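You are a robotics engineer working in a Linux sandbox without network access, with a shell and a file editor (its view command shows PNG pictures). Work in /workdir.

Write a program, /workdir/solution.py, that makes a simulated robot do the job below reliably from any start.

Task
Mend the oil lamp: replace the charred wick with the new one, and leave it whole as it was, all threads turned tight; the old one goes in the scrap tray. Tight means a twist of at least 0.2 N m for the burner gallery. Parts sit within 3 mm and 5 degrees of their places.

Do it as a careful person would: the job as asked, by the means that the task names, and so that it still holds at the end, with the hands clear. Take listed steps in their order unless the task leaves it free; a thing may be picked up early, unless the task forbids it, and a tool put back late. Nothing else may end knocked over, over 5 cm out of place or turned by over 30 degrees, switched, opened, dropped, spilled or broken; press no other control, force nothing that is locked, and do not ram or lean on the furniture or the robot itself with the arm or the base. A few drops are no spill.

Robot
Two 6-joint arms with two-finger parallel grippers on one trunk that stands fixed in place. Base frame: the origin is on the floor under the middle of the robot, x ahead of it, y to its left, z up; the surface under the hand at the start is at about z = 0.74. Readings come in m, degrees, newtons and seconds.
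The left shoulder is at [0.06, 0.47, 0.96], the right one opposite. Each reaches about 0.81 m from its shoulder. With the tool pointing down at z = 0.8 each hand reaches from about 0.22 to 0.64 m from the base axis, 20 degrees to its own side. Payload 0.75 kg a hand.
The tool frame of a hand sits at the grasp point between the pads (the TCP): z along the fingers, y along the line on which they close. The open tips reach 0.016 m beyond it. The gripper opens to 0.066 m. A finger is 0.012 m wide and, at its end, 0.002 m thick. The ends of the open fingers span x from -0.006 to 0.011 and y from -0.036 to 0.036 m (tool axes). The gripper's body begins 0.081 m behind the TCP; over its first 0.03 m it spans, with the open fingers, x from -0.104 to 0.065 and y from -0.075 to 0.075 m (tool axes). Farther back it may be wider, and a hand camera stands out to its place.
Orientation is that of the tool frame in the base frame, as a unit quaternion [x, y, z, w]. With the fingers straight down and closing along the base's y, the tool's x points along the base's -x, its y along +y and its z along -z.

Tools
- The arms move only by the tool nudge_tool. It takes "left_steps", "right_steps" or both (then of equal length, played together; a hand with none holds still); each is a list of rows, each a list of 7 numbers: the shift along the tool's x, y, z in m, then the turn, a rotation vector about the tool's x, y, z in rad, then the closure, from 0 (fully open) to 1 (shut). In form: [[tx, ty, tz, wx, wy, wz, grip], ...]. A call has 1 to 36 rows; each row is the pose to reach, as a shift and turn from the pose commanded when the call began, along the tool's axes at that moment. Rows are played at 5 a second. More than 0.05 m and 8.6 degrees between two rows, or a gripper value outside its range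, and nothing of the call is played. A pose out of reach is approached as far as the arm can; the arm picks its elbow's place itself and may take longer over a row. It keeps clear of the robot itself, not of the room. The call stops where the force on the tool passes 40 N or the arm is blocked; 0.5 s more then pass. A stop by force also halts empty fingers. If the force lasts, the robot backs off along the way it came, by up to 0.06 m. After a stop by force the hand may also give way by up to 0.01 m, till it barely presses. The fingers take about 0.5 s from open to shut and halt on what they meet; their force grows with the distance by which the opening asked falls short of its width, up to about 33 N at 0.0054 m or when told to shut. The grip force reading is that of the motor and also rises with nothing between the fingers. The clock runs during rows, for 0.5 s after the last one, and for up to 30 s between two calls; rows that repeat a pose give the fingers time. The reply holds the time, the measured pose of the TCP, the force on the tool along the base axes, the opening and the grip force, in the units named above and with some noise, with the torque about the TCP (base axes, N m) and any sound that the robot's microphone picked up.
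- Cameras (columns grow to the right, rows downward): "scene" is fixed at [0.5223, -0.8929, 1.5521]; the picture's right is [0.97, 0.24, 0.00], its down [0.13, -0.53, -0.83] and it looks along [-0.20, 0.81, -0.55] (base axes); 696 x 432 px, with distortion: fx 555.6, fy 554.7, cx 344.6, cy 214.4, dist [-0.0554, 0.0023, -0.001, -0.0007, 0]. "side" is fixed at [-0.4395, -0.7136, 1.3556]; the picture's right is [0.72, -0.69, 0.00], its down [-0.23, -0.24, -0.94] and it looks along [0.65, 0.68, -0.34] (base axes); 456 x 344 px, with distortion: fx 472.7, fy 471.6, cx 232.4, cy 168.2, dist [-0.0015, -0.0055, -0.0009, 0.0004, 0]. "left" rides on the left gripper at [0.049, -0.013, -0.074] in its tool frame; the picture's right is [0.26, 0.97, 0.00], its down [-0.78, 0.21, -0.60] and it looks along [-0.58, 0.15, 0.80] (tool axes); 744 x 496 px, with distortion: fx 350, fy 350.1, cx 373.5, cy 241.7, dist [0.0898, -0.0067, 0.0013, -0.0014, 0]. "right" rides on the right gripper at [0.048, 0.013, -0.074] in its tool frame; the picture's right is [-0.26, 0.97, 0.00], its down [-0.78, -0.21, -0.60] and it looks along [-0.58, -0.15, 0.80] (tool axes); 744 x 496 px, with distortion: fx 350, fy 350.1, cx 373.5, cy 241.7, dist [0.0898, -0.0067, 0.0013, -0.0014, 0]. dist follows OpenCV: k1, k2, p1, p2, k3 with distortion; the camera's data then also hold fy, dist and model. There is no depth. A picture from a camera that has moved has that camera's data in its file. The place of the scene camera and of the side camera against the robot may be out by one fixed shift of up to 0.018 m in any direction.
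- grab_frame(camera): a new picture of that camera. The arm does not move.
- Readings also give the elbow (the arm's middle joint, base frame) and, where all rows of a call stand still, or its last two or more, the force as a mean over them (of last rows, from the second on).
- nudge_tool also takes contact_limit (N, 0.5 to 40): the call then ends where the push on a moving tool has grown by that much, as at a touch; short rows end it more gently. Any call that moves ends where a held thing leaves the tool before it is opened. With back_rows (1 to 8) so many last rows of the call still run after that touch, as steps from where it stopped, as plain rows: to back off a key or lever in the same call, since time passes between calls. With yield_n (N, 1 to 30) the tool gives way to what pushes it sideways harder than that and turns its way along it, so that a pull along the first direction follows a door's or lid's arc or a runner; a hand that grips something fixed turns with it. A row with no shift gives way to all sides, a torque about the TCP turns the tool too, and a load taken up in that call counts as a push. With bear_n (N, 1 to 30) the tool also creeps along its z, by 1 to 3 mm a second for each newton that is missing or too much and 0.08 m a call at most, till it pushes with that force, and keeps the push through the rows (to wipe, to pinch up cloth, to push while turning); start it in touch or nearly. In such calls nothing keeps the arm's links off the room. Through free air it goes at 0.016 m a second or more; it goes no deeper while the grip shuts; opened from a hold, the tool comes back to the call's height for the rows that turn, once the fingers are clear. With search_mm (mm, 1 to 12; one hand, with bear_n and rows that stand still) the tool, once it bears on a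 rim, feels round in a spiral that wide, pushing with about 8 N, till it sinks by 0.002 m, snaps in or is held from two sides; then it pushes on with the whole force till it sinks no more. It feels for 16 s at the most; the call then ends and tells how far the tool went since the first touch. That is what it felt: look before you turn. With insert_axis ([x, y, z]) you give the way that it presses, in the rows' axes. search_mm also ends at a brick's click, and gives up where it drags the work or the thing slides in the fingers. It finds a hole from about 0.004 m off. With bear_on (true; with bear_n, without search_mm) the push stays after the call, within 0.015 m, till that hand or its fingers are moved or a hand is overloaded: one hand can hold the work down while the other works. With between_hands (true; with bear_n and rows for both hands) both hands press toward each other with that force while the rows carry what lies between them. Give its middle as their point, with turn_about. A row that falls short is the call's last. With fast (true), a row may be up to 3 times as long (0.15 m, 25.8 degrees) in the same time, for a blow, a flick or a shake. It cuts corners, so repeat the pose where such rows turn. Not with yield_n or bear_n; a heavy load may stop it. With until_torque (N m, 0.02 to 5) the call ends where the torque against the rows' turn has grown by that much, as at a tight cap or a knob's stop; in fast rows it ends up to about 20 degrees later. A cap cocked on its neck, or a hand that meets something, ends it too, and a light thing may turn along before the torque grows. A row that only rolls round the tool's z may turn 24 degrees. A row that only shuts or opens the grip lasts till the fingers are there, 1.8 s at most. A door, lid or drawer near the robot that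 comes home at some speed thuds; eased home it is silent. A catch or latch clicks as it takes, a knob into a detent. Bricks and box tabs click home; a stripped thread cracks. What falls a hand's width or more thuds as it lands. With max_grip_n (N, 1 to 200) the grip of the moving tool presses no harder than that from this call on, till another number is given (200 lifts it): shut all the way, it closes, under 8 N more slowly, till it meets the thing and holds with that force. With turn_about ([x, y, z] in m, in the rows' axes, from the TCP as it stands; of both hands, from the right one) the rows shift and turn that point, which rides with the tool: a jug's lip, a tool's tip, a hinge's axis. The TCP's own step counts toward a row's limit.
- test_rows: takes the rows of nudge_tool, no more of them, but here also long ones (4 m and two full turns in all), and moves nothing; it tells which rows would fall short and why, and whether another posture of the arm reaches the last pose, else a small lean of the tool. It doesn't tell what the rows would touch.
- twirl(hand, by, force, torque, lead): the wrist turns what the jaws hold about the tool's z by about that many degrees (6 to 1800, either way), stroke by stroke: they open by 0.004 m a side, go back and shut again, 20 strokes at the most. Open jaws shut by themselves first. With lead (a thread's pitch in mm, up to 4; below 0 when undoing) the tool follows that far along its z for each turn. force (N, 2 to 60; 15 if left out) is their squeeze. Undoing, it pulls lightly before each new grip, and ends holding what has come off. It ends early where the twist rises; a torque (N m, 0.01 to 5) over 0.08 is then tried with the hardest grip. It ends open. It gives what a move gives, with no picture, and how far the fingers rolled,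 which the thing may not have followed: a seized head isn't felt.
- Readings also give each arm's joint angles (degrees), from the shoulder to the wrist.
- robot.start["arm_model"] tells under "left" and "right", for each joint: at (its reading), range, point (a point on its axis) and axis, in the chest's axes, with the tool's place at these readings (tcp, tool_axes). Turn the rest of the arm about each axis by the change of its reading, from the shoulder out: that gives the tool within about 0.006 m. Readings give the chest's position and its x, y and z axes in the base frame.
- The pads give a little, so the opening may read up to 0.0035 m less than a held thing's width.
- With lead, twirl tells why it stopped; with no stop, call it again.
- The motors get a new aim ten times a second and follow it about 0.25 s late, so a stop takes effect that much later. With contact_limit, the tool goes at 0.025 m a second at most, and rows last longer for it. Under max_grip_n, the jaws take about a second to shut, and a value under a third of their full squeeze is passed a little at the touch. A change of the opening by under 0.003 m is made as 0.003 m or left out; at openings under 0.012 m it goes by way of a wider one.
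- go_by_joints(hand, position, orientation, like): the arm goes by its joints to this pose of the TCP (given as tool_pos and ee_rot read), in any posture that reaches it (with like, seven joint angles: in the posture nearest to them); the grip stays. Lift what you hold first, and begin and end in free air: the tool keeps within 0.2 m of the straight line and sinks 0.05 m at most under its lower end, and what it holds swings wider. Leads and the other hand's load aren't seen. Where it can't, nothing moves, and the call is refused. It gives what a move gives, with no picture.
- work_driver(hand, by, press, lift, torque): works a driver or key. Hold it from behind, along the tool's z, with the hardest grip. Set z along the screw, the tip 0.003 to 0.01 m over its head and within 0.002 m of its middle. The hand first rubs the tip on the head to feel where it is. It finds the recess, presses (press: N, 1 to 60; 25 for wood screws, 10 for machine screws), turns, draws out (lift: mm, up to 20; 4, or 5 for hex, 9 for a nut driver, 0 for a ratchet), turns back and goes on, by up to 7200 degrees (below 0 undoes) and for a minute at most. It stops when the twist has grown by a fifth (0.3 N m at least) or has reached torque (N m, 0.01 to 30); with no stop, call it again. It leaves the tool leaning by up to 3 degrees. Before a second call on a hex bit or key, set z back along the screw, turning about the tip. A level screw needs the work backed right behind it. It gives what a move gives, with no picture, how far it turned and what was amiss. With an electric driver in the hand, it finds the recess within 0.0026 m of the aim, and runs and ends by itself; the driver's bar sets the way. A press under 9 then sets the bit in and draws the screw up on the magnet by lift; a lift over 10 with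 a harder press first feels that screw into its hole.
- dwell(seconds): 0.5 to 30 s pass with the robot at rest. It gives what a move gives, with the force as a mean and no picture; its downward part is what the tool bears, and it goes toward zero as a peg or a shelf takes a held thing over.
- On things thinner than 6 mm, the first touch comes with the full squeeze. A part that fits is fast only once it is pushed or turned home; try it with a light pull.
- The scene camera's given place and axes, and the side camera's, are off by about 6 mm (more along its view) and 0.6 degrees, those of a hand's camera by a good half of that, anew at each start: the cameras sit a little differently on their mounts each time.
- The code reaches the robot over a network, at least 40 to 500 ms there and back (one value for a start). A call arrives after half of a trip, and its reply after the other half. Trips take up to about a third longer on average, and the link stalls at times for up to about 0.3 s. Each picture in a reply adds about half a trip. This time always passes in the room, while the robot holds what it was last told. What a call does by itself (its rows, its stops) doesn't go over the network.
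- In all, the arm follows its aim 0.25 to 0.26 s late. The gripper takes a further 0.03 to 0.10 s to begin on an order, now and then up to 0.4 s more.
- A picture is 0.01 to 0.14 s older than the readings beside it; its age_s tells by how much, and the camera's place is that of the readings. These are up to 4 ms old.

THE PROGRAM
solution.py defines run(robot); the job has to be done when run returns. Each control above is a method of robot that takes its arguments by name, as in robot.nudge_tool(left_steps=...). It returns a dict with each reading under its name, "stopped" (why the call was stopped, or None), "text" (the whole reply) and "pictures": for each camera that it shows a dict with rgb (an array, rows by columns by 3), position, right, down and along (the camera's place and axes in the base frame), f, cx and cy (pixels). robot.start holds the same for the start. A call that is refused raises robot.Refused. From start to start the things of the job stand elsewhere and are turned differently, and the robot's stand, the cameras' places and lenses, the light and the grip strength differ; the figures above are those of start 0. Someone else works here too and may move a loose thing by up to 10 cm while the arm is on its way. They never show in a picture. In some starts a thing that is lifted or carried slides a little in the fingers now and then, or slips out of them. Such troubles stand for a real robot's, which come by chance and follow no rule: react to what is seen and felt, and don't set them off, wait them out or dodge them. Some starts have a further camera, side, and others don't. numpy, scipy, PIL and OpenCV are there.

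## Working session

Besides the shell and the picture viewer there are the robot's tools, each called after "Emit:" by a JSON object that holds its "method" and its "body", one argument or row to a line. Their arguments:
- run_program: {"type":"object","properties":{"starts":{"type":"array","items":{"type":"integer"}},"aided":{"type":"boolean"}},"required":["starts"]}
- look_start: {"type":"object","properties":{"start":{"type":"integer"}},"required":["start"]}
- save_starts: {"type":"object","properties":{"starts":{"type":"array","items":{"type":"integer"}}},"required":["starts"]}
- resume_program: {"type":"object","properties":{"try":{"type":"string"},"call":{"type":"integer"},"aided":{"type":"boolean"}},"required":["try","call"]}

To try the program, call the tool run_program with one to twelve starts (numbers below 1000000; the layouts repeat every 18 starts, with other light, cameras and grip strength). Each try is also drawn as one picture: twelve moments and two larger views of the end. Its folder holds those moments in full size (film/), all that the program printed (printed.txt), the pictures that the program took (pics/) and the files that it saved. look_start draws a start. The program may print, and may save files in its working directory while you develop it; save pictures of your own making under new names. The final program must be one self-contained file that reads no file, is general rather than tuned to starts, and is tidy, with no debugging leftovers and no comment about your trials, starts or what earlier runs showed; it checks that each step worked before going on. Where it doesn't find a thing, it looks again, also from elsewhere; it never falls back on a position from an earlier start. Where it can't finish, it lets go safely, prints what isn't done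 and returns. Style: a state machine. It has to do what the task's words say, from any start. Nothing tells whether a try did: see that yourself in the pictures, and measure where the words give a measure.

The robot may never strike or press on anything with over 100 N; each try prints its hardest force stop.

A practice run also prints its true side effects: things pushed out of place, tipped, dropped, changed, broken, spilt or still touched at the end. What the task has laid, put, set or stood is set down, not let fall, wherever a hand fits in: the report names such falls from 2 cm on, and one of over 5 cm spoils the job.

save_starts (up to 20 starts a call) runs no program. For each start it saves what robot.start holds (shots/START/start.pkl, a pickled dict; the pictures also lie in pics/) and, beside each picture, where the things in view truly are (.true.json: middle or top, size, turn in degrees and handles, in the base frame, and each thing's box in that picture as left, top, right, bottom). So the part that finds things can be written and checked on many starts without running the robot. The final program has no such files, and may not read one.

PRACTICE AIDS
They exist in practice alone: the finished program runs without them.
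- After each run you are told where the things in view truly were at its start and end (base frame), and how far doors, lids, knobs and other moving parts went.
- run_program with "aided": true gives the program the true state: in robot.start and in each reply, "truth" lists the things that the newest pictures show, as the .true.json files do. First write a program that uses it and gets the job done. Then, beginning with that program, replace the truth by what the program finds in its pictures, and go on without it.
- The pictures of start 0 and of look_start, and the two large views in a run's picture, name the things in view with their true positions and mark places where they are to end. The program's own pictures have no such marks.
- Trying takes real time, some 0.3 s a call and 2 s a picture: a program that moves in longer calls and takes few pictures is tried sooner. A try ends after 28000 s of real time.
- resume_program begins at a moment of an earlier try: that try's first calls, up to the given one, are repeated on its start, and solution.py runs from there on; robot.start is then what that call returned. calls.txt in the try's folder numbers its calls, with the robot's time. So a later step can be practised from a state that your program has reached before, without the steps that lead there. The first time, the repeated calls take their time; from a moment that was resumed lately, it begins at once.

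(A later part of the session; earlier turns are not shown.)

View /workdir/pics/m.jpg

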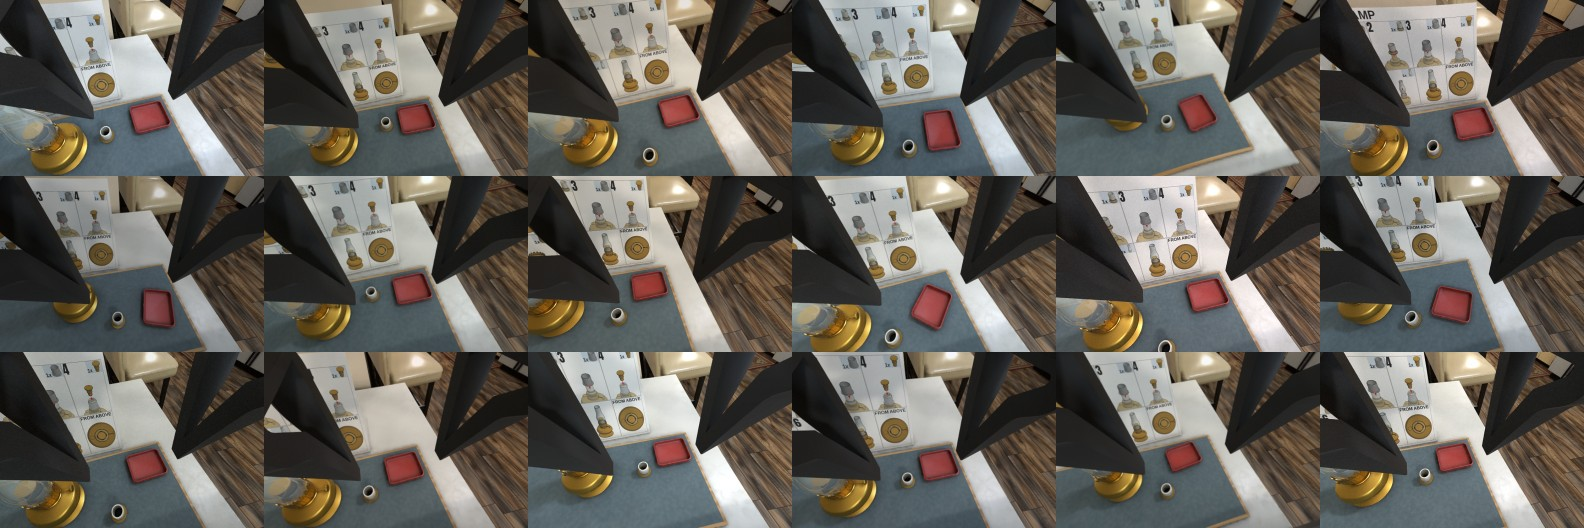

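```bash
cd /workdir && ls -la . src dev runs && cat build.sh && cat src/a_geom.py
```

```text
.:
total 80
drwxr-xr-x  8 agent agent  4096 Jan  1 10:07 .
drwxr-xr-x 22 root  root   4096 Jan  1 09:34 ..
-rwxr-xr-x  1 agent agent   146 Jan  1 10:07 build.sh
drwxr-xr-x  2 agent agent  4096 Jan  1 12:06 dev
-rw-r--r--  1 agent agent   588 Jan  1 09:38 ls_true.py
drwxr-xr-x  2 agent agent  4096 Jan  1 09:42 pics
drwxr-xr-x 17 agent agent  4096 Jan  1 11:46 runs
drwxr-xr-x 20 agent agent  4096 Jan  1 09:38 shots
-rw-r--r--  1 agent agent 35589 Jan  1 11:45 solution.py
drwxr-xr-x  2 agent agent  4096 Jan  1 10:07 src
drwxr-xr-x  3 agent agent  4096 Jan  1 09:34 start0

dev:
total 176
drwxr-xr-x 2 agent agent  4096 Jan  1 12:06 .
drwxr-xr-x 8 agent agent  4096 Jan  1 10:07 ..
-rw-r--r-- 1 agent agent  2870 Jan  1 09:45 base.py
-rw-r--r-- 1 agent agent  1421 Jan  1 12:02 crops.py
-rw-r--r-- 1 agent agent  1109 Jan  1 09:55 e1.py
-rw-r--r-- 1 agent agent  2759 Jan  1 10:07 e2.py
-rw-r--r-- 1 agent agent   788 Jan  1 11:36 e3.py
-rw-r--r-- 1 agent agent  1262 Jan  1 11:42 e4.py
-rw-r--r-- 1 agent agent  4217 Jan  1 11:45 e5.py
-rw-r--r-- 1 agent agent  3504 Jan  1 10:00 fit_finger.py
-rw-r--r-- 1 agent agent  3444 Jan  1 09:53 fit_lamp.py
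-rw-r--r-- 1 agent agent  2381 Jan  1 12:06 fitparts.py
-rw-r--r-- 1 agent agent  1162 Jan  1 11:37 hook.py
-rw-r--r-- 1 agent agent   768 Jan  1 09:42 mont.py
-rw-r--r-- 1 agent agent 52616 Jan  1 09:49 poses.pkl
-rw-r--r-- 1 agent agent 52616 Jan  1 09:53 poses2.pkl
-rw-r--r-- 1 agent agent  1822 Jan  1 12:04 rect.py
-rw-r--r-- 1 agent agent  7405 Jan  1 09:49 vis.py

runs:
total 68
drwxr-xr-x 17 agent agent 4096 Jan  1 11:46 .
drwxr-xr-x  8 agent agent 4096 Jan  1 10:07 ..
drwxr-xr-x  4 agent agent 4096 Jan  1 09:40 002_start0
drwxr-xr-x  4 agent agent 4096 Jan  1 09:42 003_start0
drwxr-xr-x  4 agent agent 4096 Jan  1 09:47 004_start0
drwxr-xr-x  4 agent agent 4096 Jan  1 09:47 004_start4
drwxr-xr-x  4 agent agent 4096 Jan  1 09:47 004_start8
drwxr-xr-x  4 agent agent 4096 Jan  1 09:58 005_start0
drwxr-xr-x  4 agent agent 4096 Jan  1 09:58 005_start8
drwxr-xr-x  4 agent agent 4096 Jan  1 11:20 006_start0
drwxr-xr-x  4 agent agent 4096 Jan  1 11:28 007_start0
drwxr-xr-x  4 agent agent 4096 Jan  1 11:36 008_start0
drwxr-xr-x  4 agent agent 4096 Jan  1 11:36 008_start18
drwxr-xr-x  4 agent agent 4096 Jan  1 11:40 009_start0
drwxr-xr-x  4 agent agent 4096 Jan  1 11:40 009_start18
drwxr-xr-x  4 agent agent 4096 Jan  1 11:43 010_start18
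drwxr-xr-x  4 agent agent 4096 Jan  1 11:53 011_start0

src:
total 48
drwxr-xr-x 2 agent agent  4096 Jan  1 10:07 .
drwxr-xr-x 8 agent agent  4096 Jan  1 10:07 ..
-rw-r--r-- 1 agent agent  8802 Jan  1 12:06 a_geom.py
-rw-r--r-- 1 agent agent 13748 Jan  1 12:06 b_vision.py
-rw-r--r-- 1 agent agent 11723 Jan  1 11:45 c_arm.py
#!/bin/bash
# build.sh [dev files...]
cd /workdir; cat src/*.py "$@" > solution.py; python3 -c "import ast;ast.parse(open('solution.py').read())"
"""Mend the oil lamp: take it apart, swap the charred wick for the new one, put it together."""
import cv2
import numpy as np
from scipy.spatial import cKDTree
from scipy.spatial.transform import Rotation

MM = 0.001
DEG = np.pi / 180
UP = np.array([0.0, 0.0, 1.0])
TABLE_Z = 0.74
MAT_Z = TABLE_Z + 12 * MM
MAT_HALF = np.array([142.0, 322.0]) * MM      # the blue mat inside the board's wooden border
LAMP_ON_MAT = np.array([40.0, 0.0]) * MM


class Trouble(Exception):
    """A step did not work."""


# ---------------------------------------------------------------- geometry

def rot(vector):
    return cv2.Rodrigues(np.asarray(vector, float))[0]


def rotvec(matrix):
    return Rotation.from_matrix(matrix).as_rotvec()


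def unit(v):
    return v / (np.linalg.norm(v, axis=-1, keepdims=True) + 1e-12)


def turn_between(a, b):
    """The shortest rotation vector that takes direction a to direction b."""
    axis = np.cross(a, b)
    return unit(axis) * np.arctan2(np.linalg.norm(axis), a @ b)


class Pose:
    def __init__(self, p=(0, 0, 0), R=None):
        self.p = np.array(p, float)
        self.R = np.eye(3) if R is None else np.array(R, float)

    def __matmul__(self, other):
        return Pose(self.p + self.R @ other.p, self.R @ other.R)

    def inv(self):
        return Pose(-self.R.T @ self.p, self.R.T)

    def apply(self, points):
        return points @ self.R.T + self.p

    def shifted(self, shift):
        return Pose(self.p + shift, self.R)

    def raised(self, height):
        return self.shifted(UP * height)

    def plus(self, step):
        """Shifted by step[:3] and turned about its own origin by step[3:]."""
        return Pose(self.p + step[:3], rot(step[3:]) @ self.R)

    def minus(self, other):
        return np.r_[self.p - other.p, rotvec(self.R @ other.R.T)]

    def turned_about(self, point, turn):
        R = rot(turn)
        return Pose(point + R @ (self.p - point), R @ self.R)


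def tool_down(heading, lean=0.0):
    """Tool axes with the camera looking along heading and the fingers leaning that way."""
    return rot(UP * heading) @ rot([0, -lean, 0]) @ np.diag([-1.0, 1.0, -1.0])


class Edges:
    """Points on visible edges, with the direction along the edge and the outward one."""

    def __init__(self, at, along, out):
        self.at, self.along, self.out = at, along, out

    def __len__(self):
        return len(self.at)

    def __getitem__(self, keep):
        return Edges(self.at[keep], self.along[keep], self.out[keep])

    @staticmethod
    def join(sets):
        return Edges(*(np.vstack([getattr(e, k) for e in sets]) for k in ("at", "along", "out")))

    def placed(self, pose):
        return Edges(pose.apply(self.at), self.along @ pose.R.T, self.out @ pose.R.T)


def line_edges(start, end, out, step):
    start, end = np.array(start, float), np.array(end, float)
    count = int(np.linalg.norm(end - start) / step)
    return Edges(np.linspace(start, end, count + 2)[1:-1], np.tile(unit(end - start), (count, 1)),
                 np.tile(np.array(out, float), (count, 1)))


def swept(flat, angles):
    """Points or directions given as (radius, height), turned round the z axis."""
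    flat = np.broadcast_to(flat, (len(angles), 2))
    return np.c_[flat[:, 0] * np.cos(angles), flat[:, 0] * np.sin(angles), flat[:, 1]]


def circle_edges(radius, height, step):
    angles = np.linspace(0, 2 * np.pi, int(2 * np.pi * radius / step), endpoint=False)
    return Edges(swept([radius, height], angles), swept([1, 0], angles + np.pi / 2), swept([1, 0], angles))


class Shape:
    """A turned part. Its profile lists (radius, height) in mm, anticlockwise round the material.

    Its edges in a picture are the rims, given like the profile, and the outline of the sides listed."""
    CELL = 0.1 * MM

    def __init__(self, profile, rims=(), sides=(), clear=False):
        self.profile, self.rims, self.sides = np.array(profile, float) * MM, np.array(rims, float) * MM, sides
        self.radius, self.height = self.profile.max(0)
        cells = np.round(self.profile / self.CELL).astype(np.int32) + [0, 10]
        cells[self.profile[:, 0] == 0, 0] = -10
        solid = np.zeros((cells[:, 1].max() + 10, cells[:, 0].max() + 10), np.uint8)
        self.solid = solid if clear else cv2.erode(cv2.fillPoly(solid, [cells], 1), np.ones((3, 3)))

    def hides(self, points, eye):
        """Which points the part hides from the eye, both given in the part's own frame."""
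        ray = unit(eye - points)
        middle = np.sum((UP * self.height / 2 - points) * ray, 1)
        bound = np.hypot(self.radius, self.height / 2)
        first = np.maximum(middle - bound, 0.7 * MM)
        reach = first[:, None] + np.maximum(middle + bound - first, 0)[:, None] * np.linspace(0, 1, 80) ** 1.4
        way = points[:, None] + ray[:, None] * reach[..., None]
        row = np.clip(way[..., 2] / self.CELL + 10.5, 0, self.solid.shape[0] - 1).astype(int)
        col = np.minimum(np.hypot(way[..., 0], way[..., 1]) / self.CELL + 0.5, self.solid.shape[1] - 1).astype(int)
        return self.solid[row, col].any(1)

    def edges(self, eye, step):
        found = [circle_edges(radius, height, step) for radius, height in self.rims]
        along = unit(np.roll(self.profile, -1, 0) - self.profile)
        normal = np.c_[along[:, 1], -along[:, 0]]
        for i in self.sides:
            start, end = self.profile[i], self.profile[i + 1]
            flat = start + along[i] * np.arange(step / 2, np.linalg.norm(end - start), step)[:, None]
            cosine = (flat[:, 0] + normal[i, 1] * (flat[:, 1] - eye[2]) / normal[i, 0]) / np.hypot(*eye[:2])
            flat, spread = flat[abs(cosine) < 1], np.arccos(cosine[abs(cosine) < 1])
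            for angles in (np.arctan2(eye[1], eye[0]) + spread, np.arctan2(eye[1], eye[0]) - spread):
                found.append(Edges(swept(flat, angles), swept(along[i], angles), swept(normal[i], angles)))
            if i - 1 in self.sides and along[i] @ normal[i - 1] < 0:
                rim = circle_edges(*start, step)
                before, after = (rim.out * n[0] + UP * n[1] for n in (normal[i - 1], normal[i]))
                facing = [np.sum(n * (eye - rim.at), 1) > 0 for n in (before, after)]
                found.append(Edges(rim.at, rim.along, before + after)[facing[0] != facing[1]])
        edges = Edges.join(found)
        return edges[~self.hides(edges.at, eye)]


LAMP = Shape([(0, 3.4), (54.6, 3.4), (54.6, 4.2), (36, 18), (44, 23), (54.7, 39.4), (55.8, 41.7), (56.3, 44.3),
              (56.2, 47), (55.4, 49.5), (50.8, 59.3), (49.6, 61.2), (47.9, 62.6), (45.8, 63.6), (23, 70.2),
              (22, 92), (10.6, 92), (10.6, 128), (0, 128)], rims=[(54.6, 3.4)], sides=range(1, 14))
CENTRE_TUBE = Shape([(9.5, 0), (10.6, 0), (10.6, 36), (9.5, 36)], rims=[(9.5, 36), (10.6, 36)])
WICK = Shape([(11.6, 0), (20, 0), (20, 3), (14.3, 3), (14.3, 40), (11.6, 40)],
             rims=[(14.3, 40), (11.6, 40), (20, 3)], sides=[3])
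TUBE = Shape([(15.3, 0), (21, 0), (21, 2), (17, 2), (17, 31), (15.3, 31)],
             rims=[(17, 31), (15.3, 31), (21, 2), (15.3, 0)], sides=[3])
SPREADER = Shape([(0, 0), (8.5, 0), (8.5, 14), (10.5, 14), (10.5, 30.5), (16, 30.5), (16, 32.5), (0, 32.5)],
                 rims=[(16, 32.5), (16, 30.5), (8.5, 0)], sides=[1, 3])
GALLERY = Shape([(22.5, 0), (28.5, 0), (28.5, 30), (26.5, 30), (26.5, 17), (18.5, 17), (18.5, 11), (22.5, 11)],
                rims=[(18.5, 17), (18.5, 11), (26.5, 17)])
CHIMNEY = Shape([(0, 0), (25, 0), (25, 12), (28, 24), (29, 35), (28, 46), (21, 70), (19.3, 102), (18, 140), (0, 140)],
                rims=[(18, 140), (16.1, 140)], sides=range(1, 8), clear=True)


def mat_edges(step):
    """Where the wooden border meets the mat, in the mat's frame; outward is away from the wood."""
    corners = np.c_[MAT_HALF * [[-1, -1], [1, -1], [1, 1], [-1, 1]], np.zeros(4)]
    return Edges.join([line_edges(a, b, np.cross(UP, unit(b - a)), step)
                       for a, b in zip(corners, np.roll(corners, -1, 0))])


def finger_corners(gap, side, length):
    """A finger's outline in the tool frame: up the far edge, across the tip, back along the near edge."""
    far = np.array([-1.8 * MM, side * gap / 2, 16.4 * MM])
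    near = far + [9.75 * MM, 0, 0]
    outer = near + [0, side * 2.45 * MM, 0]
    return np.array([far + length * np.array([-0.357, side * 0.098, -1]), far, near, outer,
                     outer + length * np.array([0.207, side * 0.415, -1])])


def finger_edges(gap, length):
    sets = []
    for side in (-1, 1):
        c = finger_corners(gap, side, length)
        sets += [line_edges(c[0], c[1], (-1, -side, 0), 1.5 * MM), line_edges(c[1], c[2], (0, -side, 0.3), 0.7 * MM),
                 line_edges(c[3], c[4], (1, 0, 0), 1.5 * MM)]
    return Edges.join(sets)
```

```bash
cd /workdir && cat src/b_vision.py
```

```text
# ---------------------------------------------------------------- pictures

def sample(image, uv):
    flat = uv.reshape(-1, 2).astype(np.float32)
    padded = np.resize(flat, (len(flat) // 1024 + 1, 1024, 2))
    values = cv2.remap(image, padded, None, cv2.INTER_LINEAR, borderMode=cv2.BORDER_REPLICATE)
    return values.reshape((-1,) + image.shape[2:])[:len(flat)].reshape(uv.shape[:-1] + image.shape[2:])


def warmth(rgb):
    """High on brass and wood, below zero on the blue mat."""
    return (rgb[..., 0] - rgb[..., 2]) / (rgb.sum(-1) + 30)


def redness(rgb):
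    return (rgb[..., 0] - 2 * rgb[..., 1] + rgb[..., 2]) / (rgb.sum(-1) + 30)


def edge_field(rgb, blur=0):
    """Each pixel's edge as a vector at twice its angle, of length near 1 for any clear edge."""
    soft = np.sqrt(rgb + 5)
    soft = cv2.GaussianBlur(soft, (0, 0), blur) if blur else soft
    gx, gy = cv2.Sobel(soft, cv2.CV_32F, 1, 0) / 8, cv2.Sobel(soft, cv2.CV_32F, 0, 1) / 8
    size = np.sqrt((gx * gx + gy * gy).sum(2))
    knee = 0.25 / (1 + blur)
    return np.stack([(gx * gx - gy * gy).sum(2), 2 * (gx * gy).sum(2)], -1) / (size * (size + knee) + 1e-6)[..., None]


def stated_pose(data):
    axes = np.array([data["right"], data["down"], data["along"]]).T
    return Pose(data["position"], Rotation.from_matrix(axes).as_matrix())


class Picture:
    """One picture of a hand's camera. Its pose and the tool's are set by the hand that took it."""

    def __init__(self, data):
        self.rgb = cv2.GaussianBlur(data["rgb"].astype(np.float32), (0, 0), 0.6)
        self.focal = np.array([data["f"], data.get("fy", data["f"])])
        self.centre = np.array([data["cx"], data["cy"]])
        self.dist = np.array(data.get("dist", np.zeros(5)), float)
        self.size = np.array(self.rgb.shape[1::-1])
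        self.pose = self.tool = None
        self.gap = 0.0
        self.fields = {}
        self.fingers = np.zeros(self.rgb.shape[:2], np.float32)

    def project(self, points, camera=None):
        camera = camera or self.pose
        local = (points - camera.p) @ camera.R
        depth = np.maximum(local[..., 2], 1e-3)
        x, y = local[..., 0] / depth, local[..., 1] / depth
        k1, k2, p1, p2, k3 = self.dist
        r2 = np.minimum(x * x + y * y, 3.0)
        grow = 1 + r2 * (k1 + r2 * (k2 + r2 * k3))
        uv = np.stack([x * grow + 2 * p1 * x * y + p2 * (r2 + 2 * x * x),
                       y * grow + 2 * p2 * x * y + p1 * (r2 + 2 * y * y)], -1)
        return np.clip(uv, -20, 20) * self.focal + self.centre

    def rays(self, uv):
        K = np.array([[self.focal[0], 0, self.centre[0]], [0, self.focal[1], self.centre[1]], [0, 0, 1]])
        xy = cv2.undistortPoints(np.array(uv, float).reshape(-1, 1, 2), K, self.dist).reshape(-1, 2)
        return np.c_[xy, np.ones(len(xy))] @ self.pose.R.T

    def on_level(self, uv, z):
        rays = self.rays(uv)
        return self.pose.p + rays * ((z - self.pose.p[2]) / np.minimum(rays[:, 2], -1e-3))[:, None]

    def inside(self, uv):
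        return np.all((uv > 3) & (uv < self.size - 4), -1)

    def mask_fingers(self, mount, gap):
        self.gap = gap
        mask = np.zeros(self.fingers.shape, np.uint8)
        for side in (-1, 1):
            corners = finger_corners(gap, side, 68 * MM)
            rim = np.vstack([np.linspace(a, b, 12) for a, b in zip(corners, np.roll(corners, -1, 0))])
            cv2.fillConvexPoly(mask, cv2.convexHull(self.project(rim, mount).astype(np.int32)), 1)
        self.fingers = cv2.dilate(mask, np.ones((9, 9))).astype(np.float32)

    def shows(self, points):
        """Which points lie in the picture and are not behind a finger."""
        uv = self.project(points)
        between = abs((points - self.tool.p) @ self.tool.R[:, 1]) < self.gap / 2 - 0.3 * MM
        return self.inside(uv) & (between | (sample(self.fingers, uv) < 0.5))

    def frame(self, edges, camera=None):
        """The edges' pixels and outward normals."""
        uv = self.project(edges.at, camera)
        along = self.project(edges.at + 1e-4 * edges.along, camera) - uv
        normal = unit(np.c_[along[:, 1], -along[:, 0]])
        outward = np.sum(normal * (self.project(edges.at + 1e-4 * edges.out, camera) - uv), 1)
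        return uv, np.where(outward[:, None] < 0, -normal, normal)

    def snap(self, uv, normal, spread, kind):
        """How far along each normal the likeliest edge of this kind lies, and whether there is one."""
        reach = np.ceil(1.5 * spread + 0.5) + 2
        steps = np.arange(-reach, reach + 0.1, 0.5)
        colours = sample(self.rgb, uv[:, None] + normal[:, None] * steps[:, None])
        inner, outer, steps = colours[:, :-8], colours[:, 8:], steps[4:-4]
        slope = np.linalg.norm(colours[:, 5:-3] - colours[:, 3:-5], axis=2)
        fit = np.clip(slope / (1.2 if kind == "any" else 2.5) - 1, 0, 1)
        if kind == "warm":
            fit *= np.clip((warmth(inner) - warmth(outer)) / 0.12 - 0.5, 0, 1)
        elif kind == "dark":
            fit *= (inner.mean(2) < 75) & (outer.mean(2) > inner.mean(2) + 6)
        peak = np.zeros(slope.shape, bool)
        peak[:, 1:-1] = (slope[:, 1:-1] >= slope[:, :-2]) & (slope[:, 1:-1] > slope[:, 2:])
        score = fit * peak * np.sqrt(slope) * np.exp(-0.5 * (steps / spread) ** 2)
        rows, best = np.arange(len(uv)), np.clip(score.argmax(1), 1, len(steps) - 2)
        a, b, c = slope[rows, best - 1], slope[rows, best], slope[rows, best + 1]
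        offset = steps[best] + np.clip(0.25 * (a - c) / np.minimum(a - 2 * b + c, -1e-6), -0.5, 0.5)
        return offset, score[rows, best] > 0.3

    def support(self, uv, normal, blur=0):
        """From 1 where the picture has an edge across the normal to -1 where it has one along it."""
        if blur not in self.fields:
            self.fields[blur] = edge_field(self.rgb, blur)
        field = sample(self.fields[blur], uv)
        return field[..., 0] * (normal[..., 0] ** 2 - normal[..., 1] ** 2) + field[..., 1] * 2 * normal.prod(-1)

    def warm_edges(self):
        """All pixels where brass or wood borders on the mat, with their normals."""
        smooth = cv2.GaussianBlur(warmth(self.rgb), (0, 0), 0.8)
        gx, gy = cv2.Sobel(smooth, cv2.CV_32F, 1, 0), cv2.Sobel(smooth, cv2.CV_32F, 0, 1)
        v, u = np.nonzero(cv2.Canny((gx * 1250).astype(np.int16), (gy * 1250).astype(np.int16), 150, 300,
                                    L2gradient=True) * (self.fingers == 0))
        uv, normal = np.c_[u, v].astype(float), -unit(np.c_[gx[v, u], gy[v, u]])
        inner, outer = sample(self.rgb, uv - 1.5 * normal), sample(self.rgb, uv + 4 * normal)
        keep = ((warmth(outer) < 0.01) & (warmth(inner) > warmth(outer) + 0.13) & (warmth(inner) > 0.06)
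                & (redness(inner) < 0.33 * warmth(inner)) & (outer.sum(1) > 100))
        return uv[keep], normal[keep]


def pose_jacobian(picture, points, normal, pivot, camera=None):
    """Pixels along the normals per shift of the points and per turn about the pivot."""
    uv = picture.project(points, camera)
    shift = np.stack([np.sum((picture.project(points + d, camera) - uv) * normal, 1) for d in np.eye(3) * 1e-5], 1)
    return np.c_[shift, np.cross(points - pivot, shift)] / 1e-5


def robust_step(jacobian, offset, weight, state, prior_info, scale):
    """One reweighted Gauss-Newton step on a state with a zero-mean prior; gives the step and the information."""
    step = np.zeros(len(state))
    for _ in range(3):
        w = weight / (1 + ((offset - jacobian @ step) / scale) ** 2)
        info = jacobian.T @ (jacobian * w[:, None]) + prior_info
        step = np.linalg.solve(info, jacobian.T @ (w * offset) - prior_info @ state)
    return step, info


def fit_mount(picture, mount, gap):
    """The camera's true place on the hand, from the outline of the fingers."""
    edges = finger_edges(gap, 12 * MM)
    uv, normal = picture.frame(edges, mount)
    grid = np.arange(-12, 12.1, 0.75) * MM
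    shifts = np.stack(np.meshgrid(grid, grid, grid), -1).reshape(-1, 3)
    moved = picture.project(edges.at[::2] - shifts[:, None], mount)
    light = np.log(picture.rgb.mean(2) + 10)
    contrast = sample(light, moved + 3 * normal[::2]) - sample(light, moved - 3 * normal[::2])
    state = np.r_[shifts[np.clip(contrast, -0.4, 0.4).sum(1).argmax()], np.zeros(3)]
    prior = np.diag(np.repeat([5 * MM, 0.3 * DEG], 3) ** -2.0)
    edges = finger_edges(gap, 30 * MM)
    for spread in (5, 3, 2, 1, 1):
        camera = mount.plus(state)
        uv, normal = picture.frame(edges, camera)
        offset, found = picture.snap(uv, normal, spread, "dark")
        jacobian = -pose_jacobian(picture, edges.at, normal, camera.p, camera)
        state += robust_step(jacobian, offset, found * 1.0, state, prior, 0.4 * spread)[0]
    return mount.plus(state), np.mean(found & (abs(offset) < 0.8))


class Site:
    """The lamp and its board. The lamp's foot fixes the frame that both hands work in."""

    def __init__(self, lamp, yaw):
        self.lamp = Pose([lamp[0], lamp[1], MAT_Z], rot(UP * yaw))
        self.mat = self.lamp @ Pose(np.r_[-LAMP_ON_MAT, 0])

    def edges(self, picture, hidden, step):
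        """The lamp's and the mat's edges in view, and which of them are the mat's."""
        eye = self.lamp.inv().apply(picture.pose.p)
        lamp = LAMP.edges(eye, step)
        lamp = lamp[np.hypot(lamp.at[:, 0], lamp.at[:, 1]) > 42 * MM].placed(self.lamp)
        border = mat_edges(3 * step).placed(self.mat)
        border = border[~LAMP.hides(self.lamp.inv().apply(border.at), eye)]
        edges = Edges.join([lamp, border])
        keep = picture.shows(edges.at) & ~hidden(edges.at, picture.pose.p)
        return edges[keep], (np.arange(len(edges)) >= len(lamp))[keep]


def fit_camera(picture, site, prior, hidden, rough):
    """Fit the camera's pose and the mat's shift (8 numbers) to the site's edges.

    Gives these numbers, their covariance and how many edge points agree."""
    camera, mat = picture.pose, site.mat
    prior_info, state = np.linalg.inv(prior), np.zeros(8)

    def linearise(step):
        picture.pose, site.mat = camera.plus(state[:6]), mat.shifted(np.r_[state[6:], 0])
        picture.tool = picture.pose @ camera.inv() @ tool
        edges, on_mat = site.edges(picture, hidden, step)
        uv, normal = picture.frame(edges)
        jacobian = pose_jacobian(picture, edges.at, normal, picture.pose.p)
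        return uv, normal, np.c_[-jacobian, jacobian[:, :2] * on_mat[:, None]], on_mat

    tool = picture.tool
    if rough:
        seen, seen_normal = picture.warm_edges()
        for spread in np.repeat([40, 28, 20, 14, 10, 7, 5, 3], 2):
            uv, normal, jacobian, _ = linearise(2 * MM)
            if min(len(uv), len(seen)) < 20:
                break
            stretch = 3 * spread + 10
            distance, k = cKDTree(np.c_[uv, stretch * normal]).query(np.c_[seen, stretch * seen_normal])
            offset = np.sum((seen - uv[k]) * normal[k], 1)
            weight = 0.5 / spread ** 2 / (1 + (distance / (spread + 3)) ** 2) ** 2
            state += robust_step(jacobian[k], offset, weight, state, prior_info, spread)[0]
    for spread in (5, 3, 1.5, 1, 1):
        uv, normal, jacobian, on_mat = linearise(1.5 * MM)
        offset, found = picture.snap(uv, normal, spread, "warm")
        step, info = robust_step(jacobian, offset, found * np.where(on_mat, 1.0, 0.5), state, prior_info, 0.5 * spread)
        state += step
    agree = found & (abs(offset) < 1)
    picture.pose, picture.tool, site.mat = camera, tool, mat
    return state, np.linalg.inv(info), (int(np.sum(agree & ~on_mat)), int(np.sum(agree & on_mat)), len(agree))



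def visible_edges(picture, shape, pose, hidden, step):
    edges = shape.edges(pose.inv().apply(picture.pose.p), step).placed(pose)
    return edges[picture.shows(edges.at) & ~hidden(edges.at, picture.pose.p)]


def fit_part(picture, shape, guess, slack, tilt, hidden):
    """Fit a part's pose to its edges; slack (along the base axes) and tilt tell how far off the guess may be.

    Gives the pose and the share of its edge points that the picture bears out."""
    pose, slack = guess, np.array(slack, float)
    size = np.linalg.norm(guess.apply(UP * shape.height) - picture.pose.p) / picture.focal[0]
    for blur, reach in ((1.5, slack * 2.5), (0, np.minimum(slack * 2.5, 3 * size))):
        edges = visible_edges(picture, shape, pose, hidden, 6 * size)
        if len(edges) < 12:
            return guess, 0.0
        counts = np.minimum(np.round(reach / (size * (1 + blur))), 12).astype(int)
        shifts = np.stack(np.meshgrid(*(np.arange(-n, n + 1) / max(n, 1) for n in counts)), -1).reshape(-1, 3) * reach
        score = picture.support(picture.project(edges.at + shifts[:, None]), picture.frame(edges)[1], blur).mean(1)
        score -= 0.01 * np.sum(((pose.p + shifts - guess.p) / slack) ** 2, 1)
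        pose = pose.shifted(shifts[score.argmax()])
    middle = Pose(UP * shape.rims[0, 1])
    start = guess @ middle
    state = (pose @ middle).minus(start)
    prior = np.diag(np.r_[slack, tilt, tilt, 1e-4] ** -2.0)
    for spread in (3, 2, 1.5, 1, 1):
        centre = start.plus(state)
        edges = visible_edges(picture, shape, centre @ middle.inv(), hidden, 3 * size)
        if len(edges) < 20:
            return guess, 0.0
        uv, normal = picture.frame(edges)
        offset, found = picture.snap(uv, normal, spread, "any")
        jacobian = pose_jacobian(picture, edges.at, normal, centre.p)
        state += robust_step(jacobian, offset, found * 1.0, state, prior, 0.4 * spread)[0]
    agree = found & (abs(offset) < 0.9) & (picture.support(uv + normal * offset[:, None], normal) > 0.15)
    return start.plus(state) @ middle.inv(), float(agree.mean())
```

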